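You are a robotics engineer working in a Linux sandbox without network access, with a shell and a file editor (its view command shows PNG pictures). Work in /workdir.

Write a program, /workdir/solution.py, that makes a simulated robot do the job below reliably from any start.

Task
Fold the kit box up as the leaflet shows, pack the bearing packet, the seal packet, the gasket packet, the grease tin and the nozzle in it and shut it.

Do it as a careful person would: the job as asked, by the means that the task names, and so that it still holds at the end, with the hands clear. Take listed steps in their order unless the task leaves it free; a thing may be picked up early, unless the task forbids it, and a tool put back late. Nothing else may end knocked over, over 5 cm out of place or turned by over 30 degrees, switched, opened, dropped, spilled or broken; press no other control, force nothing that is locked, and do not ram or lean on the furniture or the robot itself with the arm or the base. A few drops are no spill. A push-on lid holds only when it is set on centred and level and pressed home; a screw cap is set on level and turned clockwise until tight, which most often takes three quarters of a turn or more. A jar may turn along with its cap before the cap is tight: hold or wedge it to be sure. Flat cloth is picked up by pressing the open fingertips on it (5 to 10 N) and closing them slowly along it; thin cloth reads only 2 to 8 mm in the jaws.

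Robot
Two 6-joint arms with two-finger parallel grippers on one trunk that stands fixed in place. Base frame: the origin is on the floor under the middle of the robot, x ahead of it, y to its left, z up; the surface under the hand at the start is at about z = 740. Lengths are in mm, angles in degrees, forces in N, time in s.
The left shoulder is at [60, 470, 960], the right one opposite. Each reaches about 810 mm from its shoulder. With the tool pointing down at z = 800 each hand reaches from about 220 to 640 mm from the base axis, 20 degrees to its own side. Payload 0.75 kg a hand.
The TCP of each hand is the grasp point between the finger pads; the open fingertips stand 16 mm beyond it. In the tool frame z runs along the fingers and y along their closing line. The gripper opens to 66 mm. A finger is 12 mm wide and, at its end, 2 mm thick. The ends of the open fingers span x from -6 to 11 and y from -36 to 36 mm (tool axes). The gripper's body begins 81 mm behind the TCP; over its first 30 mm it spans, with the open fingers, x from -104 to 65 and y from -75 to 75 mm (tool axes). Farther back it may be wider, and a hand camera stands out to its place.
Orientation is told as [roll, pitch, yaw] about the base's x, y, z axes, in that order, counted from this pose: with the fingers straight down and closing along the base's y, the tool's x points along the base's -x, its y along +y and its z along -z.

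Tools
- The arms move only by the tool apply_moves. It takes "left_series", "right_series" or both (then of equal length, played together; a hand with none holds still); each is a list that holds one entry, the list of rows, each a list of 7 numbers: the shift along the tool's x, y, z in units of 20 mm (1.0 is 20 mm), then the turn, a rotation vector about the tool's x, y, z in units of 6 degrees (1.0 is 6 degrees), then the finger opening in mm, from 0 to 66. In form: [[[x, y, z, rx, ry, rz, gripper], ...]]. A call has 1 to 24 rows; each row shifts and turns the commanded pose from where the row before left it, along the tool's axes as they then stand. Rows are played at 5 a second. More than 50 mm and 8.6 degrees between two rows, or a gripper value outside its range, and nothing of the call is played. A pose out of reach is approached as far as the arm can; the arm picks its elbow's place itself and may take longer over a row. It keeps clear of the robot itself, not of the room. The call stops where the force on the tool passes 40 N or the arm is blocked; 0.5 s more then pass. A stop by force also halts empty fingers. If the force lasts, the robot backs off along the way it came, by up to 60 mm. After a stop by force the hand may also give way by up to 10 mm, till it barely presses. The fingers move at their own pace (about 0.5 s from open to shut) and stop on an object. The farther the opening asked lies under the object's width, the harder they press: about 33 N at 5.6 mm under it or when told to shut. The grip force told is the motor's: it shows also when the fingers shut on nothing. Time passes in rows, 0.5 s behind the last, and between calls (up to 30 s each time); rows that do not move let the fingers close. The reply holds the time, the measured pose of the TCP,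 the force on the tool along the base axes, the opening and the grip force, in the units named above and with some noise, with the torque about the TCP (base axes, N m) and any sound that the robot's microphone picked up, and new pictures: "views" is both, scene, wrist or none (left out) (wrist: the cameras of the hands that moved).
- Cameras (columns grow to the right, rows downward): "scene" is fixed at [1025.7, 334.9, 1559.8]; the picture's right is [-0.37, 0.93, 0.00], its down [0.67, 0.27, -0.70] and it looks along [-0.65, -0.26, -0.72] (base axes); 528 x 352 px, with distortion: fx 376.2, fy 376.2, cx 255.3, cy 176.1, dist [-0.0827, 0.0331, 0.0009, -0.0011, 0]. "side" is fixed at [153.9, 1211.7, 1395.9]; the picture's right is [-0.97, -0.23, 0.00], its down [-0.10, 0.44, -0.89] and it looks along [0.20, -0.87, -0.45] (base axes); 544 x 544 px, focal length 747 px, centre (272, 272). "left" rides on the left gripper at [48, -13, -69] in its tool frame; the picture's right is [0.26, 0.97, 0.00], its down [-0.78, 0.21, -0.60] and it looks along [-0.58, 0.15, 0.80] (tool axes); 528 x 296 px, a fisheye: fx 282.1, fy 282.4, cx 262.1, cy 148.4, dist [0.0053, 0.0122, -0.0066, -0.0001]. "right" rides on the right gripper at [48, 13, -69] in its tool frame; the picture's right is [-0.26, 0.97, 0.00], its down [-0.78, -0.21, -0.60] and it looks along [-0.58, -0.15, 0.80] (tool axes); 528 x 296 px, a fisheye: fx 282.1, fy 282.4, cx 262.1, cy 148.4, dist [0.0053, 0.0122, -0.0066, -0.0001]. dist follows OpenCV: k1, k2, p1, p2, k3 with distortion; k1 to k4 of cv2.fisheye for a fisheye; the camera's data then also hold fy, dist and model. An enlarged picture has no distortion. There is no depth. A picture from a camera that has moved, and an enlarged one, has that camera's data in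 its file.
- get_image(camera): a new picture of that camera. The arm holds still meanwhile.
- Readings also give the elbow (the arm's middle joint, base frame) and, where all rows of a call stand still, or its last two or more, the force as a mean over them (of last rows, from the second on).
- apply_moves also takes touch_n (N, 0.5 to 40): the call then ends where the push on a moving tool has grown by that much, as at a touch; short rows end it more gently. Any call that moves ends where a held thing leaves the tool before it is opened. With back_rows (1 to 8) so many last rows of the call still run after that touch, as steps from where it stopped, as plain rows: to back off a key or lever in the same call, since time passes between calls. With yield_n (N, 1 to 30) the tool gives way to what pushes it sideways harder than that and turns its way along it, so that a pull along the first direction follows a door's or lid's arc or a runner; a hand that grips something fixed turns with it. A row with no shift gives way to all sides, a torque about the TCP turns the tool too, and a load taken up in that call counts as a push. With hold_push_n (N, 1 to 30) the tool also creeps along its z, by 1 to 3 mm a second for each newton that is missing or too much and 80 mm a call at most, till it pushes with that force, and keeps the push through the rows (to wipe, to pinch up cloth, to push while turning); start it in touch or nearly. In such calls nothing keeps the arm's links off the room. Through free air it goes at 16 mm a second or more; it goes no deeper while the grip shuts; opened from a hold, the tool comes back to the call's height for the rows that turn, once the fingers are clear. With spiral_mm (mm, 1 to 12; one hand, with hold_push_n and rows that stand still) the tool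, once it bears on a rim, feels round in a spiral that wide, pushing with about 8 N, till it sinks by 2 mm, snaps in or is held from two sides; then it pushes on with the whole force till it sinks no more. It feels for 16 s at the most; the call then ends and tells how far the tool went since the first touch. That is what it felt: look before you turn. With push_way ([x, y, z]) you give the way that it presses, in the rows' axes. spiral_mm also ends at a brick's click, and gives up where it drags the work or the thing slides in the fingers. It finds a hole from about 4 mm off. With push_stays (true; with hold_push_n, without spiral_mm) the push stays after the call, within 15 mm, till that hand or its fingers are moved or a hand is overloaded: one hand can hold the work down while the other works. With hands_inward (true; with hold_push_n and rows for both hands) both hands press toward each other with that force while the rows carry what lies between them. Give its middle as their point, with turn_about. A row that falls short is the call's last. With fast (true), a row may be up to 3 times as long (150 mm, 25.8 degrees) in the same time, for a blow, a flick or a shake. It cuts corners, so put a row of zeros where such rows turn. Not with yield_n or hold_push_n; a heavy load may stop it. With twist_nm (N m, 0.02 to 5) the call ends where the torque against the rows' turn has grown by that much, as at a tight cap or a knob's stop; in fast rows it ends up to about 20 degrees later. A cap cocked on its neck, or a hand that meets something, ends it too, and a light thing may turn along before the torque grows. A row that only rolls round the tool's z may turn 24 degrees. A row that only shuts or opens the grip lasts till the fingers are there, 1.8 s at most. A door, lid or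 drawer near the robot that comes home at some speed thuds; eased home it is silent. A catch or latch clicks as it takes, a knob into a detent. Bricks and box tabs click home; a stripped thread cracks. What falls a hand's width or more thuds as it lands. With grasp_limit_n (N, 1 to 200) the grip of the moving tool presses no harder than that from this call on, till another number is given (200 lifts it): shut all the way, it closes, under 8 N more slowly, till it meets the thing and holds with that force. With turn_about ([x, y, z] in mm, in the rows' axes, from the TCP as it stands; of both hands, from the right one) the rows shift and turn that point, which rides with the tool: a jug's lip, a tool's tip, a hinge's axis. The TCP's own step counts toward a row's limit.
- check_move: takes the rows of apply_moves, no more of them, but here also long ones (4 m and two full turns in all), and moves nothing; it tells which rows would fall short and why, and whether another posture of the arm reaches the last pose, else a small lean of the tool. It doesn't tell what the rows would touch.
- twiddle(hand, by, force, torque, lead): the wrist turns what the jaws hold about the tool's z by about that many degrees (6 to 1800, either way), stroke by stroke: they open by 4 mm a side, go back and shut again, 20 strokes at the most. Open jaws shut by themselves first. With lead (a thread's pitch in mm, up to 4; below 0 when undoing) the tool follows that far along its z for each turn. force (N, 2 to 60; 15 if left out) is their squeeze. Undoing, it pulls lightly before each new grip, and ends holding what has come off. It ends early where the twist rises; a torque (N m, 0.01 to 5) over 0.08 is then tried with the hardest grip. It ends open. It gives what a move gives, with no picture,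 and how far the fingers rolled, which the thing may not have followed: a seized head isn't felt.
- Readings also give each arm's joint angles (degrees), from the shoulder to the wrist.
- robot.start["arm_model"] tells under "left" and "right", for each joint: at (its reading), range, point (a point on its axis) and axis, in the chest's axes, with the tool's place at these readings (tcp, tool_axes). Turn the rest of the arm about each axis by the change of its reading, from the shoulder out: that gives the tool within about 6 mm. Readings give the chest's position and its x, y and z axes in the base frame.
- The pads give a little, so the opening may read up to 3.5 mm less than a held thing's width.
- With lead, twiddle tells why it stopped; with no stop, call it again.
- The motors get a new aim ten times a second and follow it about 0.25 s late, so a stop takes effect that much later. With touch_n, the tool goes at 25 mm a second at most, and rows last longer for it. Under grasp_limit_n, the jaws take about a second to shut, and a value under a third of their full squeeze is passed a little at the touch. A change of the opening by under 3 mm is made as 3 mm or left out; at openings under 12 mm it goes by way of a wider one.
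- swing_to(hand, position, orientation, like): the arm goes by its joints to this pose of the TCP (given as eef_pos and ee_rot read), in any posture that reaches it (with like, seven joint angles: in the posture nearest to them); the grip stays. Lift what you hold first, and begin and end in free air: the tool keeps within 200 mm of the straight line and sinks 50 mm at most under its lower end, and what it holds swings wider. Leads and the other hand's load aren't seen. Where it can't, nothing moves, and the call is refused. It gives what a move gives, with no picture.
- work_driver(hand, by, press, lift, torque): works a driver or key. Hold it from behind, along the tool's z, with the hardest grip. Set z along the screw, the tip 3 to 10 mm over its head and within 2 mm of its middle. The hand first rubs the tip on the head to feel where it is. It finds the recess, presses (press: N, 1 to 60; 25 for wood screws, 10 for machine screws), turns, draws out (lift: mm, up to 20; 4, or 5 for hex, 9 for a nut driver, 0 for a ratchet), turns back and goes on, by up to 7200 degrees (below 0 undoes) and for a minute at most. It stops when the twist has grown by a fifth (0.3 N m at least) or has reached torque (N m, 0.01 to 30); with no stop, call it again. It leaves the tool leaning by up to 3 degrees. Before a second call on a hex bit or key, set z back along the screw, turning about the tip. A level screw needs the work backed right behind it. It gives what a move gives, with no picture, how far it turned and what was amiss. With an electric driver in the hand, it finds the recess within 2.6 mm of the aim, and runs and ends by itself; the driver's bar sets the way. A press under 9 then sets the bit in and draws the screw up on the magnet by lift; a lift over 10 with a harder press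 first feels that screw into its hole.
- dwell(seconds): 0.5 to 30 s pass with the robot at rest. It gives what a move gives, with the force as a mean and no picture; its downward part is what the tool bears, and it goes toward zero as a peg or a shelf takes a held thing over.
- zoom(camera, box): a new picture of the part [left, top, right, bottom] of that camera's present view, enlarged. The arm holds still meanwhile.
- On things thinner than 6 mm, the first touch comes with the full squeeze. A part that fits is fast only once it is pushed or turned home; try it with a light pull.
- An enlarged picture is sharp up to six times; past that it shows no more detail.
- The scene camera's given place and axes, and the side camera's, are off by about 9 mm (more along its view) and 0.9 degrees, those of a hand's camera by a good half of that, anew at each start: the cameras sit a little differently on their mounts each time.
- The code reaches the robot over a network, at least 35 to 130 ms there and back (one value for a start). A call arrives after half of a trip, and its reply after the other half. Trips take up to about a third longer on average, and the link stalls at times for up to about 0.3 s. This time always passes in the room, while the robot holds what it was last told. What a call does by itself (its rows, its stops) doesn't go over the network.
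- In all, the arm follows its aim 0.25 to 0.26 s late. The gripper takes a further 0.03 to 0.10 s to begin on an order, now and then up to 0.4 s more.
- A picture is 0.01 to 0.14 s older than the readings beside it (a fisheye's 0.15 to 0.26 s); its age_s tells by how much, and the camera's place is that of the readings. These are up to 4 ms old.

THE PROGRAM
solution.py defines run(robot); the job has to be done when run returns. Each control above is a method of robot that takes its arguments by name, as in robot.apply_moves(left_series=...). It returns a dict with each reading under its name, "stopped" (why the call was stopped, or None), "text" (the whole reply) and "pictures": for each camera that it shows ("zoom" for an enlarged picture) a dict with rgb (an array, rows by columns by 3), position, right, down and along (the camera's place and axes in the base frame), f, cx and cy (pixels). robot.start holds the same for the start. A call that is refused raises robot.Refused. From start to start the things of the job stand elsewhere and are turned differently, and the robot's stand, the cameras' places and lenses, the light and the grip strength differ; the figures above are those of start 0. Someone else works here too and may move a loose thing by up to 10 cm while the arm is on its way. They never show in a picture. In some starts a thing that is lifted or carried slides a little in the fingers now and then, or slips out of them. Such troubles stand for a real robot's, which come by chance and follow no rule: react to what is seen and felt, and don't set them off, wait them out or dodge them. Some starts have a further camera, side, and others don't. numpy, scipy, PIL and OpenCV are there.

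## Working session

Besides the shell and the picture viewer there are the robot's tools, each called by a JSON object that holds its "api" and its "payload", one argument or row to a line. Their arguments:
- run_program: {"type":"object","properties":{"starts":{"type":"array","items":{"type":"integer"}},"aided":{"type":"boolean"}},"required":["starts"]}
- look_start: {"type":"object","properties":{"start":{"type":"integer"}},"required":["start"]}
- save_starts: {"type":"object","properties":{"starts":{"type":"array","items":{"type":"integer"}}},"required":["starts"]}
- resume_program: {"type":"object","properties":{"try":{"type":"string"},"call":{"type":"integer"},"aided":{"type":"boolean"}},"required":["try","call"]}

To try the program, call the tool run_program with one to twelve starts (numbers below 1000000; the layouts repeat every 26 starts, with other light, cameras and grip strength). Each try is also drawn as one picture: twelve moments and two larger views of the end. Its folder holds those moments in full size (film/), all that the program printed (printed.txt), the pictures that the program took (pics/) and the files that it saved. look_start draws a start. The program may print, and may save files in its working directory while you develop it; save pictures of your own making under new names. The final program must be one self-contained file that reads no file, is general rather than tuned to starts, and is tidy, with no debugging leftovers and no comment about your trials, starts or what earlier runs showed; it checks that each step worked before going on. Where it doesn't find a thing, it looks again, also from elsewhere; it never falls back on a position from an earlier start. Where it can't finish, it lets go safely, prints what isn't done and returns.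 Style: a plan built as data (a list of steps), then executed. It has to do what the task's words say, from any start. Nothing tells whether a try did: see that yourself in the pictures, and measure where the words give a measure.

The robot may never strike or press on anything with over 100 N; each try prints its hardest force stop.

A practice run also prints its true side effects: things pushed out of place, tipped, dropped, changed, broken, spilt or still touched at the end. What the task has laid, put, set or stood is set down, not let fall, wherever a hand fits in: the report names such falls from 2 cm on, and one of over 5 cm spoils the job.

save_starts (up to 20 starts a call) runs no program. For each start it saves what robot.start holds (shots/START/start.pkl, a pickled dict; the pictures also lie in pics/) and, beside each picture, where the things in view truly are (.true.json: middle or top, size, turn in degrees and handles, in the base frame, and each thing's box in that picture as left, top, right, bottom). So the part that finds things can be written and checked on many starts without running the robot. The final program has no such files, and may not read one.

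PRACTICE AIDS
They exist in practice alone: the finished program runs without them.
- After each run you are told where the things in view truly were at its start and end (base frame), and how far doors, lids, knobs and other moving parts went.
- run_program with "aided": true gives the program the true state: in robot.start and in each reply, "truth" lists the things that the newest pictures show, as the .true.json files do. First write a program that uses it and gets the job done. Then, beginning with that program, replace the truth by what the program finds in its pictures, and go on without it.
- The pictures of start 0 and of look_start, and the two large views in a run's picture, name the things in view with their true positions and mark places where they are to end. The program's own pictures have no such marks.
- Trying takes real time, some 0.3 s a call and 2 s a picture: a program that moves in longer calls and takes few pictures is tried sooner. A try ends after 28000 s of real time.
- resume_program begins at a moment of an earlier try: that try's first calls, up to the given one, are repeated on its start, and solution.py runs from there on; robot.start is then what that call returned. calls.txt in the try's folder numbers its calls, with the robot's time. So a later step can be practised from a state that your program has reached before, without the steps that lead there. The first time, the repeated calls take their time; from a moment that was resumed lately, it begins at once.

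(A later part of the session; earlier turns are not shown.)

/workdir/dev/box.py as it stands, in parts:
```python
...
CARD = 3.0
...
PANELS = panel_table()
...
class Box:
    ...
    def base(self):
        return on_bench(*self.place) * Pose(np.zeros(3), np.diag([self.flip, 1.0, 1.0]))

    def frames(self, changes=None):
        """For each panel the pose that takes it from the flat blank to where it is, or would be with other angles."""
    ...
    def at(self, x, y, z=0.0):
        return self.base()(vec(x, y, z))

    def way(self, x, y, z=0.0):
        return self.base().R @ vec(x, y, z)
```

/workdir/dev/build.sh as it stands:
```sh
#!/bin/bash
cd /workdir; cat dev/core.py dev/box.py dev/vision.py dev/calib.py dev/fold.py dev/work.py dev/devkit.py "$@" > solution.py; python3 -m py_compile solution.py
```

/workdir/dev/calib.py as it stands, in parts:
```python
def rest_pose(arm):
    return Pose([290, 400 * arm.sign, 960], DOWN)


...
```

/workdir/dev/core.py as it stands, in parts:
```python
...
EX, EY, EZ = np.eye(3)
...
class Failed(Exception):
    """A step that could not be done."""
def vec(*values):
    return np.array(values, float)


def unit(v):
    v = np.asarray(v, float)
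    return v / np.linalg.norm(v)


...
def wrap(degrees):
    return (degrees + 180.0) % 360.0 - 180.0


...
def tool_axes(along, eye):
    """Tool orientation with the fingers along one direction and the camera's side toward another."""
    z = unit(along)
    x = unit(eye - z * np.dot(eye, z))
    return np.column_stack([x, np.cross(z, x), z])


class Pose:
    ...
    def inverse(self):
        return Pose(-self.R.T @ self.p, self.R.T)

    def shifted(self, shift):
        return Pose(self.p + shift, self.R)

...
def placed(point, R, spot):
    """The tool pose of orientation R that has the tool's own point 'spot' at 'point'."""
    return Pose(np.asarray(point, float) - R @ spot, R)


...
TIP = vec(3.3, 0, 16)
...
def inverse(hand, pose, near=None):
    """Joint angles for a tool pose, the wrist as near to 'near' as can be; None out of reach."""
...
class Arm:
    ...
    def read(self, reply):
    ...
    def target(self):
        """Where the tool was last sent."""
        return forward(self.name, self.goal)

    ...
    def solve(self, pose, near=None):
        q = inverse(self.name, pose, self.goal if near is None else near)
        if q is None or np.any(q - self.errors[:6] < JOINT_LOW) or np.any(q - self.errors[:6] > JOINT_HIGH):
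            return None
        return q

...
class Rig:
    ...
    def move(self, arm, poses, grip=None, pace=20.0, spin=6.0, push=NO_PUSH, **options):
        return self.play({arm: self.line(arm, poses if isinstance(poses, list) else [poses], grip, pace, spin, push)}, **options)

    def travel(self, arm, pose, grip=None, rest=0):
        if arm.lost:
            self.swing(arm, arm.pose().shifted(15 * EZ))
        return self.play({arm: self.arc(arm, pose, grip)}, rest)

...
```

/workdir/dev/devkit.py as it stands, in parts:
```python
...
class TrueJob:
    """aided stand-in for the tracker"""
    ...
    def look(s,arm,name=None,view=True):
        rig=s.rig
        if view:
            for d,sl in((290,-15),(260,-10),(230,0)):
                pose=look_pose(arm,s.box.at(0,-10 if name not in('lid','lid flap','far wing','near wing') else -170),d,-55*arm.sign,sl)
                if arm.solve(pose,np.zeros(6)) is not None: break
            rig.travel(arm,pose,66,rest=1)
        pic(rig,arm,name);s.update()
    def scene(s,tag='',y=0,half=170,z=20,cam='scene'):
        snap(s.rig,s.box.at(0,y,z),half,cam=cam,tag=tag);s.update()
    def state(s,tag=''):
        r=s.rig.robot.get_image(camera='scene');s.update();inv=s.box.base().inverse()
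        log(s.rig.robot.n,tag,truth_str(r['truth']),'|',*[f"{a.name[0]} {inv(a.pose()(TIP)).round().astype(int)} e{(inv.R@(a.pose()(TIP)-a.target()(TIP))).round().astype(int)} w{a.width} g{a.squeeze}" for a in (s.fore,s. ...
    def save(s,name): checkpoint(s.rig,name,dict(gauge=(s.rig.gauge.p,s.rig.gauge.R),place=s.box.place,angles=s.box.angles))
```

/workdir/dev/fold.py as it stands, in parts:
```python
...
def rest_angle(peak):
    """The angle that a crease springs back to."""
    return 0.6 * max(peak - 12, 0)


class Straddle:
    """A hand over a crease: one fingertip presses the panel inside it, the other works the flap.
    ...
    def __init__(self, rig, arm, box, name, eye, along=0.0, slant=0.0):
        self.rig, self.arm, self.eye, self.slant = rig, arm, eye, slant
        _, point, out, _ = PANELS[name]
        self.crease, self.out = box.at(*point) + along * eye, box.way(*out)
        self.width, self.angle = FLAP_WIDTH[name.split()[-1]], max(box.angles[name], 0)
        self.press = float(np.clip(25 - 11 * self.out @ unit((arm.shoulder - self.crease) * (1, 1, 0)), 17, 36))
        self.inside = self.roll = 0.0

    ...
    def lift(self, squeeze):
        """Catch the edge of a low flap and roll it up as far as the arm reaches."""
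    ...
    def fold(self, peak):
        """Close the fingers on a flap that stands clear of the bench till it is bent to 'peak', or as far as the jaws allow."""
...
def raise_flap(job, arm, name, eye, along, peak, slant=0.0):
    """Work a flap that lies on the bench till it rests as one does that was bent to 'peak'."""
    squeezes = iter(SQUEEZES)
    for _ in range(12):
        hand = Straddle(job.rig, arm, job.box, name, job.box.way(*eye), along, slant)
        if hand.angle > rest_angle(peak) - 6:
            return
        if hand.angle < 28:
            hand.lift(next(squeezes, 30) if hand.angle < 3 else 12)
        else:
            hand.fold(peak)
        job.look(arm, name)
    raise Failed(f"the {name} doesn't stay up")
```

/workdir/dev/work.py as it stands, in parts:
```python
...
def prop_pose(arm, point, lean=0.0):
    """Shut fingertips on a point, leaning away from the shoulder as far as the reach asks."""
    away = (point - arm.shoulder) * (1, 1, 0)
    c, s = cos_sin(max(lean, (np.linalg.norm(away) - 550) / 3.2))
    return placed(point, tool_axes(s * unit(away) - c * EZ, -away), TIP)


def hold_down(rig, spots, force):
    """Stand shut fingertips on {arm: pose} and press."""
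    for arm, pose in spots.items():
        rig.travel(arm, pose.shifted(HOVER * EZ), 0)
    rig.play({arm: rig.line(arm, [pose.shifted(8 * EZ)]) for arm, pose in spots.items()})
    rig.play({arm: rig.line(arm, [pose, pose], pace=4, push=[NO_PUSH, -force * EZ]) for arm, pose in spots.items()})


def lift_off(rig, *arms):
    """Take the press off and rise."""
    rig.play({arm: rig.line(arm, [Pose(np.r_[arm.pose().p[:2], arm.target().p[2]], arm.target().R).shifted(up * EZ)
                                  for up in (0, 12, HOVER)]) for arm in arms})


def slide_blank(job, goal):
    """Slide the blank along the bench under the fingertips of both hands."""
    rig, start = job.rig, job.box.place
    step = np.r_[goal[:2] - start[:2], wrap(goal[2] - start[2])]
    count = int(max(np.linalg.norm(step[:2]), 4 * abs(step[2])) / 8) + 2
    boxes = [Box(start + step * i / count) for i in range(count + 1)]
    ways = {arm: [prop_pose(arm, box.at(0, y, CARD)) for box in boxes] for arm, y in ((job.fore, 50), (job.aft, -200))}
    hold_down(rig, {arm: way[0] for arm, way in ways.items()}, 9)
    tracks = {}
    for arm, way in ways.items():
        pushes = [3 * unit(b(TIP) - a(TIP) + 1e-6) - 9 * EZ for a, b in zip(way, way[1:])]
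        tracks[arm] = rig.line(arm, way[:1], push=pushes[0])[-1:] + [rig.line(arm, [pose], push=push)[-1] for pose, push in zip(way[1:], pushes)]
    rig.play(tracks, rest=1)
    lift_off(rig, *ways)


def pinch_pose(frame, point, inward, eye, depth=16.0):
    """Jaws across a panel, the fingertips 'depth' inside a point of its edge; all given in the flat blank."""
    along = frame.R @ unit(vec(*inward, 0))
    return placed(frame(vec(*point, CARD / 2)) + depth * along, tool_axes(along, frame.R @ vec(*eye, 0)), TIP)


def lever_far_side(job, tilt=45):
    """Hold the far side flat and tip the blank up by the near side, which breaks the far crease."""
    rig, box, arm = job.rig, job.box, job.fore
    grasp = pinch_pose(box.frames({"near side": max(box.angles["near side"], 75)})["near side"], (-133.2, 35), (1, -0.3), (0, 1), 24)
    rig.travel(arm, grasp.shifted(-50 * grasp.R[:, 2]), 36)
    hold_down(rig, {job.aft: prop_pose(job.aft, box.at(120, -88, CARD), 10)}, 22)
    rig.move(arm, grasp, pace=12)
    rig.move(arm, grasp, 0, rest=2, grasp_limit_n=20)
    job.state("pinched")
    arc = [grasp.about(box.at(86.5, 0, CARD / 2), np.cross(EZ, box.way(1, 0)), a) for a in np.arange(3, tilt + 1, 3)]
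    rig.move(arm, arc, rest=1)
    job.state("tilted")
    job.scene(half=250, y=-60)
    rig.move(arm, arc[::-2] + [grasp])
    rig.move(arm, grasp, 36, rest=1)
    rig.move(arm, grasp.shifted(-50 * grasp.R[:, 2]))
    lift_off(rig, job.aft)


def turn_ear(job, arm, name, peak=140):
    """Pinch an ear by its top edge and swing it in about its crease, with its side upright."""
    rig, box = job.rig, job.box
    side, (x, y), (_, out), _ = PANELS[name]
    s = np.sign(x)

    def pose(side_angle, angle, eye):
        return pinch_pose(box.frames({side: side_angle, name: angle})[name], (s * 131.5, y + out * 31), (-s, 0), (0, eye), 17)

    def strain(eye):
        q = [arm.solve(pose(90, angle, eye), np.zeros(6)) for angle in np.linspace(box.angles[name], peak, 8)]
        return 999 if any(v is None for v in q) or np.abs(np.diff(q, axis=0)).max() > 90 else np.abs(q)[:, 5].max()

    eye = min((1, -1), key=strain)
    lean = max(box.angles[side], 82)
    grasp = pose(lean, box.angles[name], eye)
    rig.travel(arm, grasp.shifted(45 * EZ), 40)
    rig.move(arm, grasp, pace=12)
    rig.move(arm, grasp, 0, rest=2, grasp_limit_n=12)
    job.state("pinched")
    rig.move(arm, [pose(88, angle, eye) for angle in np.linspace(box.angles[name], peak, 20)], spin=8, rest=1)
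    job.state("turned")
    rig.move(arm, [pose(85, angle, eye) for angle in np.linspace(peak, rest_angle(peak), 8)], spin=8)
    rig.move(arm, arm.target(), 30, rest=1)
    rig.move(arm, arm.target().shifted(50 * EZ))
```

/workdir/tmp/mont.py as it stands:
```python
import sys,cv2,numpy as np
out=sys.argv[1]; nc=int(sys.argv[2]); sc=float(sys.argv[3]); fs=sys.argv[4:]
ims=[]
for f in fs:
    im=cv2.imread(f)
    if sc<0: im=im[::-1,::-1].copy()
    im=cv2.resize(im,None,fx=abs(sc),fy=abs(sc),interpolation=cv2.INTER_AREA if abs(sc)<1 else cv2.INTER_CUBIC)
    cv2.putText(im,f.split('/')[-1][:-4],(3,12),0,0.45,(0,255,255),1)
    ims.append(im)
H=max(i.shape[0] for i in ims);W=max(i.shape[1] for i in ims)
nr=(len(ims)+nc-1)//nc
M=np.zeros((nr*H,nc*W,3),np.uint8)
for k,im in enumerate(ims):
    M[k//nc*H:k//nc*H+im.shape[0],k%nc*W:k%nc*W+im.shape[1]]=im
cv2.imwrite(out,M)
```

```bash
cd /workdir
python3 - <<'E'
s=open('/workdir/dev/fold.py').read()
s=s.replace("""    for _ in range(12):
        hand = Straddle""","""    for _ in range(12):
        centre_box(job)
        hand = Straddle""")
open('/workdir/dev/fold.py','w').write(s)
s=open('/workdir/dev/work.py').read()
s=s.replace('''def pinch_pose(''','''def centre_box(job):
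    """Bring the box back to its working place if it has strayed."""
    for _ in range(4):
        if np.linalg.norm(job.box.place[:2] - job.home[:2]) < 16 and abs(wrap(job.box.place[2] - job.home[2])) < 4:
            return
        slide_blank(job, job.home)
        job.rig.travel(job.aft, rest_pose(job.aft))
        job.look(job.fore)
    raise Failed("the box doesn't slide to its working place")


def pinch_pose(''').replace("tilt=45","tilt=54").replace("    job.scene(half=250, y=-60)\n","")
s=s.replace("((job.fore, 50), (job.aft, -200))","((job.fore, 30), (job.aft, -200))")
open('/workdir/dev/work.py','w').write(s)
E
cat > tmp/e.py <<'E'
def experiment(rig):
    job=TrueJob(rig,'034_start0/ck_near.pkl');F,A=job.fore,job.aft;job.home=vec(395,20,0)
    centre_box(job)
    lever_far_side(job);job.state('levered')
    rig.travel(A,rest_pose(A))
    raise_flap(job,F,'far side',(0,1),40,138,12)
    centre_box(job)
    job.save('sides')
    hold_down(rig,{A:prop_pose(A,job.box.at(0,-170,CARD))},22)
    for nm in('near front ear','far front ear'):
        turn_ear(job,F,nm);job.state('done')
    lift_off(rig,A);rig.travel(F,rest_pose(F))
    hold_down(rig,{F:prop_pose(F,job.box.at(0,150,CARD))},22)
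    for nm in('near back ear','far back ear'):
        turn_ear(job,A,nm);job.state('done')
    lift_off(rig,F);rig.travel(A,rest_pose(A));rig.travel(F,rest_pose(F))
    job.scene();job.save('ears')
E
dev/build.sh tmp/e.py
```

```text
(no output)
```

{"api": "resume_program", "payload": {
  "try": "034_start0",
  "call": 95,
  "aided": true
}}

```text
start 0: the program ran to its end; ended at 427 s after 118 calls; force stops 1, the hardest at 45 N; side effects: kit box inner is still touched; picture: runs/035_start0/film.png
truly, at the start (base frame, mm): kit box middle [395.0, 81.0, 741.0], turned -178.0 degrees; bearing packet middle [542.0, 337.0, 754.0], turned 144.0 degrees; kit box inside top [395.0, 80.0, 743.0], turned -178.0 degrees; seal packet middle [380.0, 363.0, 753.0], turned 2.0 degrees; gasket packet middle [480.0, 474.0, 749.0], turned 61.0 degrees; grease tin middle [295.0, -305.0, 751.0], turned -36.0 degrees; nozzle middle [463.0, -413.0, 755.0], turned -95.0 degrees; kit box back wall middle [398.0, -24.0, 741.0], turned to -0.0 degrees (shut 90.0, open 0.0); kit box right back ear middle [288.0, -26.0, 741.0], turned to 0.0 degrees (shut 90.0, open 0.0); kit box lid middle [401.0, -124.0, 741.0], turned to 0.0 degrees (shut 90.0, open 0.0); kit box right lid wing middle [301.0, -130.0, 741.0], turned to 0.0 degrees (shut 90.0, open 0.0); kit box inner wall middle [391.0, 240.0, 741.0], turned to 0.0 degrees (shut 90.0, open 0.0); kit box right side middle [285.0, 78.0, 741.0], turned to 0.0 degrees (shut 90.0, open 0.0); kit box wall top middle [392.0, 213.0, 741.0], turned to -0.0 degrees (shut 90.0, open 0.0); kit box left back ear middle [508.0, -20.0, 741.0], turned to 0.0 degrees (shut 90.0, open 0.0); kit box front wall middle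 [392.0, 187.0, 741.0], turned to -0.0 degrees (shut 90.0, open 0.0)
truly, at the end (base frame, mm): kit box middle [395.0, 21.0, 742.0], turned -178.0 degrees; bearing packet middle [542.0, 337.0, 754.0], turned 144.0 degrees; kit box inside top [395.0, 20.0, 743.0], turned -178.0 degrees; seal packet middle [380.0, 363.0, 753.0], turned 2.0 degrees; gasket packet middle [480.0, 474.0, 749.0], turned 61.0 degrees; grease tin middle [295.0, -305.0, 751.0], turned -36.0 degrees; nozzle middle [463.0, -413.0, 755.0], turned -95.0 degrees; kit box inner wall middle [388.0, 180.0, 741.0], turned to 0.3 degrees (shut 90.0, open 0.0); kit box wall top middle [390.0, 153.0, 741.0], turned to -0.3 degrees (shut 90.0, open 0.0); kit box front wall middle [391.0, 127.0, 742.0], turned to 0.1 degrees (shut 90.0, open 0.0); kit box left back ear middle [494.0, -79.0, 764.0], turned to -0.4 degrees (shut 90.0, open 0.0); kit box left front ear middle [460.0, 111.0, 773.0], turned to 73.1 degrees (shut 90.0, open 0.0); kit box right front ear middle [325.0, 106.0, 772.0], turned to 72.1 degrees (shut 90.0, open 0.0); kit box left side middle [489.0, 25.0, 764.0], turned to 69.9 degrees (shut 90.0, open 0.0); kit box back wall middle [399.0, -84.0, 742.0], turned to -0.1 degrees (shut 90.0, open 0.0); kit box left lid wing middle [503.0, -183.0, 746.0], turned to 15.3 degrees (shut 90.0, open 0.0)
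truly, parts that move: kit box back wall turns from 90 (shut) to 0 (open) degrees: -0 at the start, -2 to 2.6 on the way, -0.1 at the end; kit box right back ear turns from 90 (shut) to 0 (open) degrees: 0 at the start, -0.8 to 138.6 on the way, 72.2 at the end; kit box lid turns from 90 (shut) to 0 (open) degrees: 0 at the start, 0 to 2.4 on the way, 0.5 at the end; kit box right lid wing turns from 90 (shut) to 0 (open) degrees: 0 at the start, 0 to 0.1 on the way, 0.1 at the end; kit box inner wall turns from 90 (shut) to 0 (open) degrees: 0 at the start, 0 to 0.5 on the way, 0.3 at the end; kit box right side turns from 90 (shut) to 0 (open) degrees: 0 at the start, 0 to 134.1 on the way, 73.6 at the end; kit box wall top turns from 90 (shut) to 0 (open) degrees: -0 at the start, -0.3 to 0.3 on the way, -0.3 at the end; kit box left back ear turns from 90 (shut) to 0 (open) degrees: 0 at the start, -0.5 to 0.9 on the way, -0.4 at the end
```

```bash
cd /workdir && cat $(ls -d runs/*|tail -1)/log.txt
```

```text
104 pic None l box[406, 18, 742] y0 t0 RS=73
111 pinched box[407, 19, 742] y0 t0 RS=76 | l [-92  27  22] e[ 1  0 -3] w1.9 g20.0 r [119 -88   5] e[0 1 2] w0.0 g23.8
113 tilted box[436, 21, 807] y-1 t46 BW=3 LS=42 LW=18 RS=86 | l [-38  19 161] e[-8 -5  0] w2.2 g20.2 r [ 91 -88   6] e[0 1 3] w0.0 g24.1
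118 levered box[408, 15, 742] y0 t0 LS=12 LW=16 RS=73 | l [-106   47   68] e[ 1  2 -3] w36.2 g0.1 r [119 -87  75] e[ 0  1 -3] w0.0 g24.5
   caught 61.1 56.6 9.6
   !! 129 stopped in row 19 (left hand): the force on the tool passed its limit at 45 N (the readings are from after the stop); the commande
   rolled (np.float64(52.0), np.float64(48.77518832914274)) 43.8 11.9 box[400, 18, 742] y3 t0 LS=63 RS=73
136 pic far side l box[394, 19, 742] y3 t0 LS=33 RS=73
   tried 46.7 48.1 3.9
   folded 25 138 17.3 18.3 2.8 box[387, 24, 741] y3 t0 LS=117 RS=73
151 pic far side l box[384, 22, 742] y3 t0 LS=63 RS=73
160 pic None l box[401, 19, 742] y2 t0 LS=63 RS=73
   tried 33.9 35.5 0.6
   folded 34 138 23.0 24.3 2.4 box[397, 23, 741] y3 t0 LS=126 RS=73
173 pic far side l box[396, 21, 742] y3 t0 LS=70 RS=73
CHECKPOINT sides call 174
181 pinched box[396, 22, 742] y3 t0 LW=15 | l [-91 113  27] e[ 0  4 -3] w2.2 g15.6 r [  -1 -172    3] e[-1 -1  0] w0.0 g24.3
183 turned box[396, 22, 744] y3 t0 BW=-2 LID=2 LW=15 RFE=139 RS=84 | l [-66  50  32] e[ 1 -4  1] w2.6 g16.9 r [  -1 -171    3] e[-1  0  0] w0.0 g23.7
187 done box[396, 22, 742] y3 t0 BW=-1 LID=1 LW=15 RFE=72 RS=74 | l [-58  86  81] e[ 1  0 -1] w30.1 g0.0 r [  -1 -171    3] e[-1  0  0] w0.0 g24.0
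191 pinched box[396, 22, 742] y3 t0 BW=-1 LW=15 | l [ 90 113  26] e[-1  3 -3] w2.2 g13.6 r [  -1 -171    3] e[-1  0  0] w0.0 g24.2
193 turned box[396, 22, 745] y3 t1 BW=-1 LFE=138 LID=2 LS=85 LW=15 | l [65 50 31] e[-3 -4  0] w2.6 g13.4 r [  -1 -171    3] e[-1  0  0] w0.0 g23.4
197 done box[396, 22, 742] y3 t0 LFE=73 LS=70 LW=15 | l [60 88 81] e[ 1  2 -1] w30.4 g0.0 r [  -1 -171    3] e[-1  0  0] w0.0 g23.8
206 pinched box[395, 21, 742] y2 t0 LFE=73 RFE=72 RS=80 | l [ -2 151   3] e[-1  0  0] w0.0 g25.7 r [ -89 -110   25] e[-1  0 -4] w2.2 g14.4
208 turned box[395, 21, 743] y2 t0 LFE=73 RBE=139 RFE=72 RS=86 | l [ -2 151   3] e[-1  0  0] w0.0 g25.8 r [-66 -56  28] e[ 1 -1 -2] w2.2 g14.0
212 done box[395, 21, 742] y2 t0 LFE=73 RBE=72 RFE=72 RS=74 | l [ -2 151   3] e[-1  0  0] w0.0 g25.7 r [-59 -85  78] e[ 0  1 -5] w30.1 g0.0
Traceback (most recent call last):
  File "solution.py", line 911, in run
    try: experiment(rig)
         ~~~~~~~~~~^^^^^
  File "solution.py", line 985, in experiment
    turn_ear(job,A,nm);job.state('done')
    ~~~~~~~~^^^^^^^^^^
  File "solution.py", line 847, in turn_ear
    rig.move(arm, grasp, pace=12)
    ~~~~~~~~^^^^^^^^^^^^^^^^^^^^^
  File "solution.py", line 293, in move
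    return self.play({arm: self.line(arm, poses if isinstance(poses, list) else [poses], grip, pace, spin, push)}, **options)
                           ~~~~~~~~~^^^^^^^^^^^^^^^^^^^^^^^^^^^^^^^^^^^^^^^^^^^^^^^^^^^^^^^^^^^^^^^^^^^^^^^^^^^^
  File "solution.py", line 274, in line
    raise Failed(f"the {arm.name} hand can't reach {pose.p.round()}")
<run_path>.Failed: the right hand can't reach [485. -79. 785.]
```

```bash
cd /workdir
python3 - <<'E'
s=open('/workdir/dev/work.py').read()
a=s.index("def turn_ear(")
s=s[:a]+'''def turn_ear(job, arm, name, peak=145):
    """Pinch an ear by its top edge and swing it in about its crease, with its side upright."""
    rig, box = job.rig, job.box
    side, (x, y), (_, out), _ = PANELS[name]
    s = np.sign(x)

    def pose(side_angle, angle, eye):
        spot = box.frames({side: side_angle, name: angle})[name](vec(s * 116.5, y + out * 31, CARD / 2))
        outward = box.frames({side: 90, name: angle})[name].R @ (out * EY)
        slant = 0.25 * outward @ unit(spot - arm.shoulder)
        return placed(spot, tool_axes(slant * outward - EZ, eye * outward), TIP)

    def strain(eye):
        q = [arm.solve(pose(90, angle, eye), np.zeros(6)) for angle in np.linspace(box.angles[name], peak, 8)]
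        return 999 if any(v is None for v in q) or np.abs(np.diff(q, axis=0)).max() > 90 else np.abs(q)[:, 5].max()

    eye = min((1, -1), key=strain)
    grasp = pose(max(box.angles[side], 80), box.angles[name], eye)
    rig.travel(arm, grasp.shifted(45 * EZ), 44)
    rig.move(arm, grasp, pace=12)
    rig.move(arm, grasp, 0, rest=2, grasp_limit_n=12)
    rig.move(arm, [pose(88, angle, eye) for angle in np.linspace(box.angles[name], peak, 19)[1:]], spin=8.4, rest=1)
    job.state("turned")
    rig.move(arm, [pose(80, angle, eye) for angle in np.linspace(peak, rest_angle(peak), 9)[1:]], spin=8.4)
    rig.move(arm, arm.target(), 30, rest=1)
    rig.move(arm, arm.target().shifted(55 * EZ))
'''
open('/workdir/dev/work.py','w').write(s)
s=open('/workdir/dev/fold.py').read()
s=s.replace("17, 36))","17, 36 if self.angle < 3 else 26))")
open('/workdir/dev/fold.py','w').write(s)
E
cat > tmp/e.py <<'E'
def experiment(rig):
    job=TrueJob(rig,'035_start0/ck_sides.pkl');F,A=job.fore,job.aft;job.home=vec(395,10,0)
    hold_down(rig,{A:prop_pose(A,job.box.at(0,-170,CARD))},22)
    for nm in('near front ear','far front ear'):
        turn_ear(job,F,nm)
    lift_off(rig,A);rig.travel(F,rest_pose(F))
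    hold_down(rig,{F:prop_pose(F,job.box.at(0,150,CARD))},22)
    for nm in('near back ear','far back ear'):
        turn_ear(job,A,nm)
    lift_off(rig,F);rig.travel(A,rest_pose(A));rig.travel(F,rest_pose(F))
    job.scene();job.save('ears')
    for k in range(3):
        h=Straddle(rig,F,job.box,'wall top',job.box.way(-1,0))
        h.angle=job.box.angles['wall top']+job.box.angles['inner wall']
        if h.angle>28: break
        h.lift(11);job.look(F)
    job.save('top')
E
dev/build.sh tmp/e.py
```

```text
(no output)
```

{"api": "resume_program", "payload": {
  "try": "035_start0",
  "call": 174,
  "aided": true
}}

```text
start 0: the program ran to its end; ended at 506 s after 75 calls; force stops 1, the hardest at 45 N; side effects: none; picture: runs/036_start0/film.png
truly, at the start (base frame, mm): kit box middle [395.0, 81.0, 741.0], turned -178.0 degrees; bearing packet middle [542.0, 337.0, 754.0], turned 144.0 degrees; kit box inside top [395.0, 80.0, 743.0], turned -178.0 degrees; seal packet middle [380.0, 363.0, 753.0], turned 2.0 degrees; gasket packet middle [480.0, 474.0, 749.0], turned 61.0 degrees; grease tin middle [295.0, -305.0, 751.0], turned -36.0 degrees; nozzle middle [463.0, -413.0, 755.0], turned -95.0 degrees; kit box back wall middle [398.0, -24.0, 741.0], turned to -0.0 degrees (shut 90.0, open 0.0); kit box right back ear middle [288.0, -26.0, 741.0], turned to 0.0 degrees (shut 90.0, open 0.0); kit box lid middle [401.0, -124.0, 741.0], turned to 0.0 degrees (shut 90.0, open 0.0); kit box right lid wing middle [301.0, -130.0, 741.0], turned to 0.0 degrees (shut 90.0, open 0.0); kit box inner wall middle [391.0, 240.0, 741.0], turned to 0.0 degrees (shut 90.0, open 0.0); kit box right side middle [285.0, 78.0, 741.0], turned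 to 0.0 degrees (shut 90.0, open 0.0); kit box wall top middle [392.0, 213.0, 741.0], turned to -0.0 degrees (shut 90.0, open 0.0); kit box left back ear middle [508.0, -20.0, 741.0], turned to 0.0 degrees (shut 90.0, open 0.0); kit box front wall middle [392.0, 187.0, 741.0], turned to -0.0 degrees (shut 90.0, open 0.0)
truly, at the end (base frame, mm): kit box middle [398.0, 11.0, 742.0], turned -178.0 degrees; bearing packet middle [542.0, 337.0, 754.0], turned 144.0 degrees; kit box inside top [398.0, 9.0, 743.0], turned -178.0 degrees; seal packet middle [380.0, 363.0, 753.0], turned 2.0 degrees; gasket packet middle [480.0, 474.0, 749.0], turned 61.0 degrees; grease tin middle [295.0, -305.0, 751.0], turned -36.0 degrees; nozzle middle [463.0, -413.0, 755.0], turned -95.0 degrees; kit box right front ear middle [329.0, 96.0, 772.0], turned to 73.1 degrees (shut 90.0, open 0.0); kit box right side middle [305.0, 8.0, 764.0], turned to 73.6 degrees (shut 90.0, open 0.0); kit box inner wall middle [394.0, 162.0, 759.0], turned to 44.3 degrees (shut 90.0, open 0.0); kit box front wall middle [395.0, 116.0, 741.0], turned to -0.0 degrees (shut 90.0, open 0.0); kit box wall top middle [394.0, 143.0, 742.0], turned to 3.7 degrees (shut 90.0, open 0.0); kit box left front ear middle [464.0, 99.0, 773.0], turned to 73.6 degrees (shut 90.0, open 0.0); kit box right back ear middle [332.0, -76.0, 771.0], turned to 75.9 degrees (shut 90.0, open 0.0); kit box left side middle [493.0, 13.0, 764.0], turned to 69.9 degrees (shut 90.0, open 0.0); kit box back wall middle [401.0, -94.0, 741.0], turned to -0.0 degrees (shut 90.0, open 0.0)
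truly, parts that move: kit box back wall turns from 90 (shut) to 0 (open) degrees: -0 at the start, -4.3 to 2.6 on the way, -0 at the end; kit box right back ear turns from 90 (shut) to 0 (open) degrees: 0 at the start, -1.9 to 144.1 on the way, 75.9 at the end; kit box lid turns from 90 (shut) to 0 (open) degrees: 0 at the start, 0 to 3.4 on the way, 0 at the end; kit box right lid wing turns from 90 (shut) to 0 (open) degrees: 0 at the start, 0 to 0.1 on the way, 0.1 at the end; kit box inner wall turns from 90 (shut) to 0 (open) degrees: 0 at the start, 0 to 87.8 on the way, 44.3 at the end; kit box right side turns from 90 (shut) to 0 (open) degrees: 0 at the start, 0 to 85.8 on the way, 73.6 at the end; kit box wall top turns from 90 (shut) to 0 (open) degrees: -0 at the start, -0.3 to 12.4 on the way, 3.7 at the end; kit box left back ear turns from 90 (shut) to 0 (open) degrees: 0 at the start, -0.6 to 144.1 on the way, 74.1 at the end
```

```bash
cd /workdir && cat $(ls -d runs/*|tail -1)/log.txt; ls $(ls -d runs/*|tail -1)/pics/*.png
```

```text
182 turned box[396, 21, 743] y3 t1 BW=-4 FW=1 LID=3 LW=15 RFE=142 RS=75 | l [-73  49  34] e[-3 -4  2] w4.5 g13.5 r [  -1 -171    3] e[-1 -1  0] w0.0 g23.9
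190 turned box[396, 22, 742] y3 t1 BW=-3 LFE=143 LID=2 LS=81 LW=15 | l [69 48 32] e[-1 -4  0] w3.5 g12.8 r [  -1 -172    3] e[-1 -1  0] w0.0 g24.0
203 turned box[396, 22, 742] y2 t1 FW=-2 IW=1 LFE=74 RBE=144 RFE=73 RS=80 | l [ -3 150   3] e[0 0 0] w0.0 g25.8 r [-70 -52  30] e[-2  2 -2] w3.5 g13.0
211 turned box[395, 21, 744] y2 t0 FW=-2 IW=2 LBE=144 LFE=74 LS=86 RBE=76 RFE=73 | l [ -2 151   3] e[0 0 0] w0.0 g26.2 r [ 71 -51  30] e[ 0  1 -3] w2.6 g13.0
218 snap  box[394, 22, 742] y2 t0 LFE=74 LW=15 RFE=73
CHECKPOINT ears call 219
   caught 60.2 58.6 9.3
   rolled (np.float64(44.0), np.float64(57.90373167059336)) 51.5 7.5 box[396, 20, 742] y2 t0 IW=45 LBE=74 LFE=74 LS=70 RBE=76 RFE=73 RS=74 WT=12
232 pic None l box[395, 16, 742] y2 t0 IW=19 LFE=74 LS=70 RBE=76 RFE=73 RS=74 WT=3
   caught 57.6 53.4 9.7
   rolled (np.float64(40.0), np.float64(51.16696138583372)) 35.5 0.1 box[399, 11, 741] y1 t0 IW=86 LBE=74 LFE=74 LS=70 RBE=76 RFE=73 RS=74 WT=11
248 pic None l box[398, 11, 742] y2 t0 IW=44 LFE=74 LS=70 RBE=76 RFE=73 RS=74 WT=4
CHECKPOINT top call 249
runs/036_start0/pics/223_scene.png
runs/036_start0/pics/232_scene.png
runs/036_start0/pics/246_scene.png
runs/036_start0/pics/254_scene.png
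runs/036_start0/pics/261_zoom.png
runs/036_start0/pics/271_left.png
runs/036_start0/pics/276_left.png
runs/036_start0/pics/288_left.png
runs/036_start0/pics/293_left.png
```

```bash
cd /workdir && python3 tmp/mont.py tmp/m.png 2 1 runs/036_start0/pics/261_zoom.png runs/036_start0/pics/293_left.png; python3 -c "
from PIL import Image;print(Image.open('/workdir/tmp/m.png').size)"
```

```text
(1056, 354)
```

View /workdir/tmp/m.png

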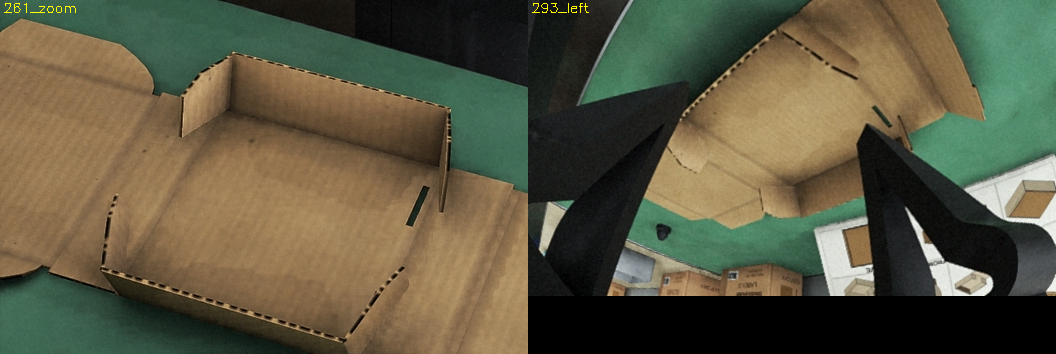

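```bash
cd /workdir
cat >> dev/work.py <<'E'


def lift_front_wall(job, angle=50):
    """Hold the base down and pull the front wall up by the standing inner wall."""
    rig, box, arm = job.rig, job.box, job.fore

    def pose(wall):
        frame = box.frames({"front wall": wall, "inner wall": 68 - box.angles["wall top"] - 0.75 * wall})["inner wall"]
        return pinch_pose(frame, (0, 180), (0, -1), (-1, 0), 24)

    start = box.angles["front wall"]
    grasp = pose(start)
    rig.travel(arm, grasp.shifted(-50 * grasp.R[:, 2]), 44)
    hold_down(rig, {job.aft: prop_pose(job.aft, box.at(0, 15, CARD), 20)}, 28)
    rig.move(arm, grasp, pace=12)
    rig.move(arm, grasp, 0, rest=2, grasp_limit_n=30)
    job.state("pinched")
    walls = np.linspace(start, angle, 12)[1:]
    rig.move(arm, [pose(wall) for wall in walls], push=[np.interp(wall, (0, 8, 20, 40), (0, 7, 7, 2)) * EZ for wall in walls], rest=1)
    job.state("lifted")
    rig.move(arm, [pose(wall) for wall in np.linspace(angle, rest_angle(angle), 4)])
    rig.move(arm, arm.target(), 44, rest=1)
    rig.move(arm, arm.target().shifted(-40 * arm.target().R[:, 2]))
    lift_off(rig, job.aft)
E
cat > tmp/e.py <<'E'
def experiment(rig):
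    job=TrueJob(rig,'036_start0/ck_top.pkl');F,A=job.fore,job.aft;job.home=vec(395,10,0)
    h=Straddle(rig,F,job.box,'inner wall',job.box.way(-1,0));h.fold(135);job.look(F)
    lift_front_wall(job);job.state('rest')
    box=job.box
    hold_down(rig,{A:prop_pose(A,job.box.at(0,-150,CARD))},22)
    job.save('lifted')
    ax=tool_axes(-EZ,box.way(-1,0))
    def pose(fw,wt,iw,r=31):
        tip=box.frames({'front wall':fw,'wall top':wt,'inner wall':iw})['inner wall'](vec(0,135.3+r,0))
        y=box.base().inverse()(tip)[1];w=float(np.clip(90-y,0,66)) if fw>=90 else 60.
        return placed(tip+box.way(0,w/2),ax,TIP),w
    a0=vec(*[box.angles[n] for n in('front wall','wall top','inner wall')])
    p,w=pose(*a0);rig.travel(F,p.shifted(box.way(0,22,50)),w);rig.move(F,p.shifted(box.way(0,22)))
    last=a0
    for a,push in(((90,8,45),(0,-2,0)),((90,20,70),(0,-1,-2)),((90,50,70),(0,0,-4)),((90,70,75),(0,0,-5))):
        st=[pose(*v) for v in np.linspace(last,a,9)[1:]];last=a
        rig.move(F,[s[0] for s in st],[s[1] for s in st],push=box.way(*push),rest=1);job.state(str(a));job.scene(y=50,half=130)
    job.save('over')
E
dev/build.sh tmp/e.py
```

```text
(no output)
```

{"api": "resume_program", "payload": {
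  "try": "036_start0",
  "call": 249,
  "aided": true
}}

```text
start 0: the program ran to its end; ended at 575 s after 45 calls; force stops 0; side effects: kit box lid is still touched; picture: runs/037_start0/film.png
truly, at the start (base frame, mm): kit box middle [395.0, 81.0, 741.0], turned -178.0 degrees; bearing packet middle [542.0, 337.0, 754.0], turned 144.0 degrees; kit box inside top [395.0, 80.0, 743.0], turned -178.0 degrees; seal packet middle [380.0, 363.0, 753.0], turned 2.0 degrees; gasket packet middle [480.0, 474.0, 749.0], turned 61.0 degrees; grease tin middle [295.0, -305.0, 751.0], turned -36.0 degrees; nozzle middle [463.0, -413.0, 755.0], turned -95.0 degrees; kit box back wall middle [398.0, -24.0, 741.0], turned to -0.0 degrees (shut 90.0, open 0.0); kit box right back ear middle [288.0, -26.0, 741.0], turned to 0.0 degrees (shut 90.0, open 0.0); kit box lid middle [401.0, -124.0, 741.0], turned to 0.0 degrees (shut 90.0, open 0.0); kit box right lid wing middle [301.0, -130.0, 741.0], turned to 0.0 degrees (shut 90.0, open 0.0); kit box inner wall middle [391.0, 240.0, 741.0], turned to 0.0 degrees (shut 90.0, open 0.0); kit box right side middle [285.0, 78.0, 741.0], turned to 0.0 degrees (shut 90.0, open 0.0); kit box wall top middle [392.0, 213.0, 741.0], turned to -0.0 degrees (shut 90.0, open 0.0); kit box left back ear middle [508.0, -20.0, 741.0], turned to 0.0 degrees (shut 90.0, open 0.0); kit box front wall middle [392.0, 187.0, 741.0], turned to -0.0 degrees (shut 90.0, open 0.0)
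truly, at the end (base frame, mm): kit box middle [405.0, 12.0, 742.0], turned -179.0 degrees; bearing packet middle [542.0, 337.0, 754.0], turned 144.0 degrees; kit box inside top [405.0, 10.0, 743.0], turned -179.0 degrees; seal packet middle [380.0, 363.0, 753.0], turned 2.0 degrees; gasket packet middle [480.0, 474.0, 749.0], turned 61.0 degrees; grease tin middle [295.0, -305.0, 751.0], turned -36.0 degrees; nozzle middle [463.0, -413.0, 755.0], turned -95.0 degrees; kit box front wall middle [404.0, 116.0, 748.0], turned to 14.9 degrees (shut 90.0, open 0.0); kit box back wall middle [406.0, -93.0, 742.0], turned to -0.2 degrees (shut 90.0, open 0.0); kit box wall top middle [403.0, 142.0, 755.0], turned to 3.8 degrees (shut 90.0, open 0.0); kit box inner wall middle [403.0, 147.0, 779.0], turned to 67.3 degrees (shut 90.0, open 0.0); kit box lid middle [407.0, -193.0, 741.0], turned to 0.2 degrees (shut 90.0, open 0.0); kit box left front ear middle [472.0, 99.0, 773.0], turned to 73.5 degrees (shut 90.0, open 0.0); kit box right front ear middle [338.0, 98.0, 772.0], turned to 73.0 degrees (shut 90.0, open 0.0); kit box right back ear middle [337.0, -74.0, 771.0], turned to 75.9 degrees (shut 90.0, open 0.0); kit box left back ear middle [476.0, -73.0, 772.0], turned to 74.0 degrees (shut 90.0, open 0.0)
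truly, parts that move: kit box back wall turns from 90 (shut) to 0 (open) degrees: -0 at the start, -4.3 to 0.8 on the way, -0.2 at the end; kit box right back ear turns from 90 (shut) to 0 (open) degrees: 0 at the start, -1.9 to 144.1 on the way, 75.9 at the end; kit box lid turns from 90 (shut) to 0 (open) degrees: 0 at the start, 0 to 3.4 on the way, 0.2 at the end; kit box right lid wing turns from 90 (shut) to 0 (open) degrees: 0 at the start, 0 to 0.1 on the way, 0.1 at the end; kit box inner wall turns from 90 (shut) to 0 (open) degrees: 0 at the start, 0 to 125.4 on the way, 67.3 at the end; kit box right side turns from 90 (shut) to 0 (open) degrees: 0 at the start, 0 to 84.3 on the way, 73.5 at the end; kit box wall top turns from 90 (shut) to 0 (open) degrees: -0 at the start, -0.3 to 13.5 on the way, 3.8 at the end; kit box left back ear turns from 90 (shut) to 0 (open) degrees: 0 at the start, -0.6 to 144.1 on the way, 74 at the end
```

```bash
cd /workdir && d=$(ls -d runs/*|tail -1); cat $d/log.txt; python3 tmp/mont.py tmp/m.png 2 1 $d/pics/*zoom.png
```

```text
   tried 44.5 46.7 0.0
   folded 33 135 21.8 24.9 0.0 box[400, 10, 742] y1 t0 IW=125 LBE=74 LFE=74 LS=70 RBE=76 RFE=73 RS=74 WT=14
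261 pic None l box[400, 9, 742] y2 t0 IW=68 LFE=74 LS=70 RBE=76 RFE=73 RS=74 WT=4
268 pinched box[401, 10, 741] y2 t0 IW=65 LFE=74 LS=70 RBE=76 RFE=73 RS=74 WT=4 | l [  1 143  20] e[ 2  1 -1] w1.9 g32.5 r [-5 18  5] e[-4  4  2] w0.0 g24.9
270 lifted box[403, 10, 743] y1 t1 FW=38 IW=32 LFE=74 LS=70 RBE=76 RFE=73 RS=74 WT=2 | l [  3 130  56] e[ 7 11 -7] w3.8 g32.8 r [-5 17  6] e[-1  2  3] w0.0 g25.8
275 rest box[405, 12, 742] y1 t0 FW=16 IW=53 LBE=74 LFE=74 LS=70 RBE=76 RFE=73 RS=74 WT=2 | l [ -2 150  78] e[ 0  4 -3] w44.2 g0.0 r [-10  14  73] e[-3  1 -5] w0.0 g25.4
CHECKPOINT lifted call 279
283 (90, 8, 45) box[405, 12, 742] y1 t0 FW=15 IW=67 LBE=74 LFE=74 RBE=76 RFE=73 WT=4 | l [-4 67 75] e[-4 -7  0] w33.3 g0.2 r [  -2 -148    3] e[-2  2  0] w0.0 g25.5
284 snap  box[405, 12, 742] y1 t0 FW=15 IW=67 LBE=74 LFE=74 RBE=76 RFE=73 WT=4
286 (90, 20, 70) box[405, 12, 742] y1 t0 FW=15 IW=67 LBE=74 LFE=74 RBE=76 RFE=73 WT=4 | l [-2 65 55] e[-2 -4 -1] w42.2 g0.0 r [  -2 -148    3] e[-2  2  0] w0.0 g25.4
287 snap  box[405, 12, 742] y1 t0 FW=15 IW=67 LBE=74 LFE=74 RBE=76 RFE=73 WT=4
289 (90, 50, 70) box[405, 12, 742] y1 t0 FW=15 IW=67 LBE=74 LFE=74 RBE=76 RFE=73 WT=4 | l [-2 73 32] e[-2  3 -6] w42.2 g0.1 r [  -2 -148    3] e[-2  2  0] w0.0 g25.4
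290 snap  box[405, 12, 742] y1 t0 FW=15 IW=67 LBE=74 LFE=74 RBE=76 RFE=73 WT=4
292 (90, 70, 75) box[405, 12, 742] y1 t0 FW=15 IW=67 LBE=74 LFE=74 RBE=76 RFE=73 WT=4 | l [ 0 79 19] e[ 0  6 -7] w33.3 g0.1 r [  -2 -148    3] e[-2  2  0] w0.0 g25.4
293 snap  box[405, 12, 742] y1 t0 FW=15 IW=67 LBE=74 LFE=74 RBE=76 RFE=73 WT=4
CHECKPOINT over call 294
```

View /workdir/tmp/m.png

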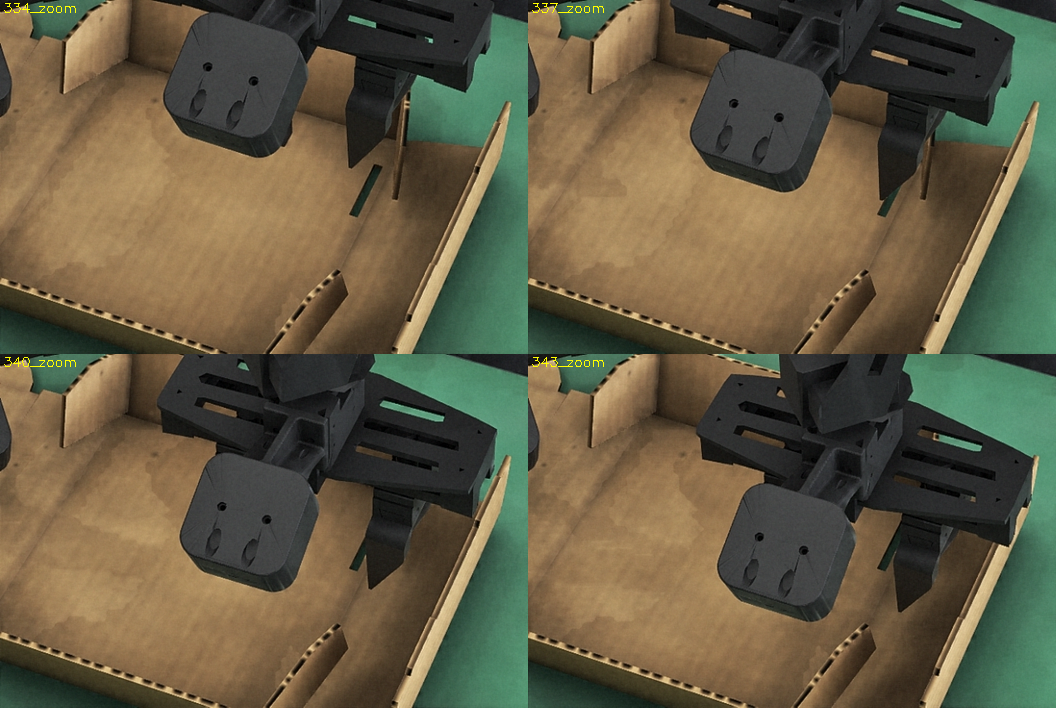

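```bash
cd /workdir
cat > tmp/e.py <<'E'
def experiment(rig):
    job=TrueJob(rig,'037_start0/ck_lifted.pkl');F,A=job.fore,job.aft;job.home=vec(395,10,0);box=job.box
    def pp(wall,absol):
        fr=box.frames({"front wall": wall, "inner wall": absol - box.angles["wall top"] - wall})["inner wall"]
        return pinch_pose(fr,(0,180),(0,-1),(-1,0),22)
    w0=box.angles['front wall'];a0=w0+box.angles['wall top']+box.angles['inner wall']
    g=pp(w0,a0);rig.travel(F,g.shifted(-45*g.R[:,2]),44);rig.move(F,g,pace=12);rig.move(F,g,0,rest=2,grasp_limit_n=20)
    rig.move(F,[pp(*v).shifted(-2*EZ) for v in np.linspace((w0,a0),(94,125),14)[1:]],push=box.way(0,-2),rest=1);job.state('up')
    rig.move(F,[pp(*v) for v in np.linspace((94,125),(50,100),6)[1:]]);rig.move(F,F.target(),44,rest=1);rig.move(F,F.target().shifted(-40*F.target().R[:,2]))
    job.state('rest');job.save('up')
    ax=tool_axes(-EZ,box.way(-1,0))
    def pose(fw,wt,iw,w,r=30):
        tip=box.frames({'front wall':fw,'wall top':wt,'inner wall':iw})['inner wall'](vec(0,135.3+r,0))
        return placed(tip+box.way(0,w/2),ax,TIP),w
    a0=vec(*[box.angles[n] for n in('front wall','wall top','inner wall')],66)
    p,w=pose(*a0);rig.travel(F,p.shifted(box.way(0,25,45)),w);rig.move(F,p.shifted(box.way(0,25)))
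    last=a0
    for a,push in(((90,8,65,66),(0,-2,-1)),((90,25,85,66),(0,-1,-4)),((90,45,85,33),(0,0,-4)),((90,70,85,22),(0,0,-4))):
        st=[pose(*v) for v in np.linspace(last,a,9)[1:]];last=a
        rig.move(F,[s[0] for s in st],[s[1] for s in st],push=box.way(*push),rest=1,grasp_limit_n=30);job.state(str(a));job.scene(y=50,half=110)
    job.save('over')
E
dev/build.sh tmp/e.py
```

```text
(no output)
```

{"api": "resume_program", "payload": {
  "try": "037_start0",
  "call": 279,
  "aided": true
}}

```text
start 0: the program ran to its end; ended at 565 s after 3 calls; force stops 0; side effects: kit box inner is still touched; kit box lid is still touched; picture: runs/038_start0/film.png
truly, at the start (base frame, mm): kit box middle [395.0, 81.0, 741.0], turned -178.0 degrees; bearing packet middle [542.0, 337.0, 754.0], turned 144.0 degrees; kit box inside top [395.0, 80.0, 743.0], turned -178.0 degrees; seal packet middle [380.0, 363.0, 753.0], turned 2.0 degrees; gasket packet middle [480.0, 474.0, 749.0], turned 61.0 degrees; grease tin middle [295.0, -305.0, 751.0], turned -36.0 degrees; nozzle middle [463.0, -413.0, 755.0], turned -95.0 degrees; kit box back wall middle [398.0, -24.0, 741.0], turned to -0.0 degrees (shut 90.0, open 0.0); kit box right back ear middle [288.0, -26.0, 741.0], turned to 0.0 degrees (shut 90.0, open 0.0); kit box lid middle [401.0, -124.0, 741.0], turned to 0.0 degrees (shut 90.0, open 0.0); kit box right lid wing middle [301.0, -130.0, 741.0], turned to 0.0 degrees (shut 90.0, open 0.0); kit box inner wall middle [391.0, 240.0, 741.0], turned to 0.0 degrees (shut 90.0, open 0.0); kit box right side middle [285.0, 78.0, 741.0], turned to 0.0 degrees (shut 90.0, open 0.0); kit box wall top middle [392.0, 213.0, 741.0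], turned to -0.0 degrees (shut 90.0, open 0.0); kit box left back ear middle [508.0, -20.0, 741.0], turned to 0.0 degrees (shut 90.0, open 0.0); kit box front wall middle [392.0, 187.0, 741.0], turned to -0.0 degrees (shut 90.0, open 0.0)
truly, at the end (base frame, mm): kit box middle [405.0, 12.0, 742.0], turned -179.0 degrees; bearing packet middle [542.0, 337.0, 754.0], turned 144.0 degrees; kit box inside top [405.0, 10.0, 743.0], turned -179.0 degrees; seal packet middle [380.0, 363.0, 753.0], turned 2.0 degrees; gasket packet middle [480.0, 474.0, 749.0], turned 61.0 degrees; grease tin middle [295.0, -305.0, 751.0], turned -36.0 degrees; nozzle middle [463.0, -413.0, 755.0], turned -95.0 degrees; kit box inner wall middle [403.0, 153.0, 777.0], turned to 53.6 degrees (shut 90.0, open 0.0); kit box wall top middle [403.0, 142.0, 755.0], turned to 1.9 degrees (shut 90.0, open 0.0); kit box back wall middle [406.0, -94.0, 741.0], turned to -0.0 degrees (shut 90.0, open 0.0); kit box front wall middle [404.0, 116.0, 748.0], turned to 14.9 degrees (shut 90.0, open 0.0); kit box lid middle [407.0, -194.0, 741.0], turned to 0.1 degrees (shut 90.0, open 0.0); kit box left front ear middle [472.0, 99.0, 773.0], turned to 73.5 degrees (shut 90.0, open 0.0); kit box right back ear middle [337.0, -74.0, 771.0], turned to 75.9 degrees (shut 90.0, open 0.0); kit box left back ear middle [476.0, -73.0, 772.0], turned to 74.0 degrees (shut 90.0, open 0.0); kit box right front ear middle [338.0, 98.0, 772.0], turned to 73.0 degrees (shut 90.0, open 0.0)
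truly, parts that move: kit box back wall turns from 90 (shut) to 0 (open) degrees: -0 at the start, -0.1 to 0.8 on the way, -0 at the end; kit box right back ear turns from 90 (shut) to 0 (open) degrees: 0 at the start, 0 to 75.9 on the way, 75.9 at the end; kit box lid turns from 90 (shut) to 0 (open) degrees: 0 at the start, 0 to 0.1 on the way, 0.1 at the end; kit box right lid wing turns from 90 (shut) to 0 (open) degrees: 0 at the start, 0 to 0 on the way, 0 at the end; kit box inner wall turns from 90 (shut) to 0 (open) degrees: 0 at the start, 0 to 125.4 on the way, 53.6 at the end; kit box right side turns from 90 (shut) to 0 (open) degrees: 0 at the start, 0 to 73.6 on the way, 73.5 at the end; kit box wall top turns from 90 (shut) to 0 (open) degrees: -0 at the start, -0 to 13.5 on the way, 1.9 at the end; kit box left back ear turns from 90 (shut) to 0 (open) degrees: 0 at the start, 0 to 74.1 on the way, 74 at the end
```

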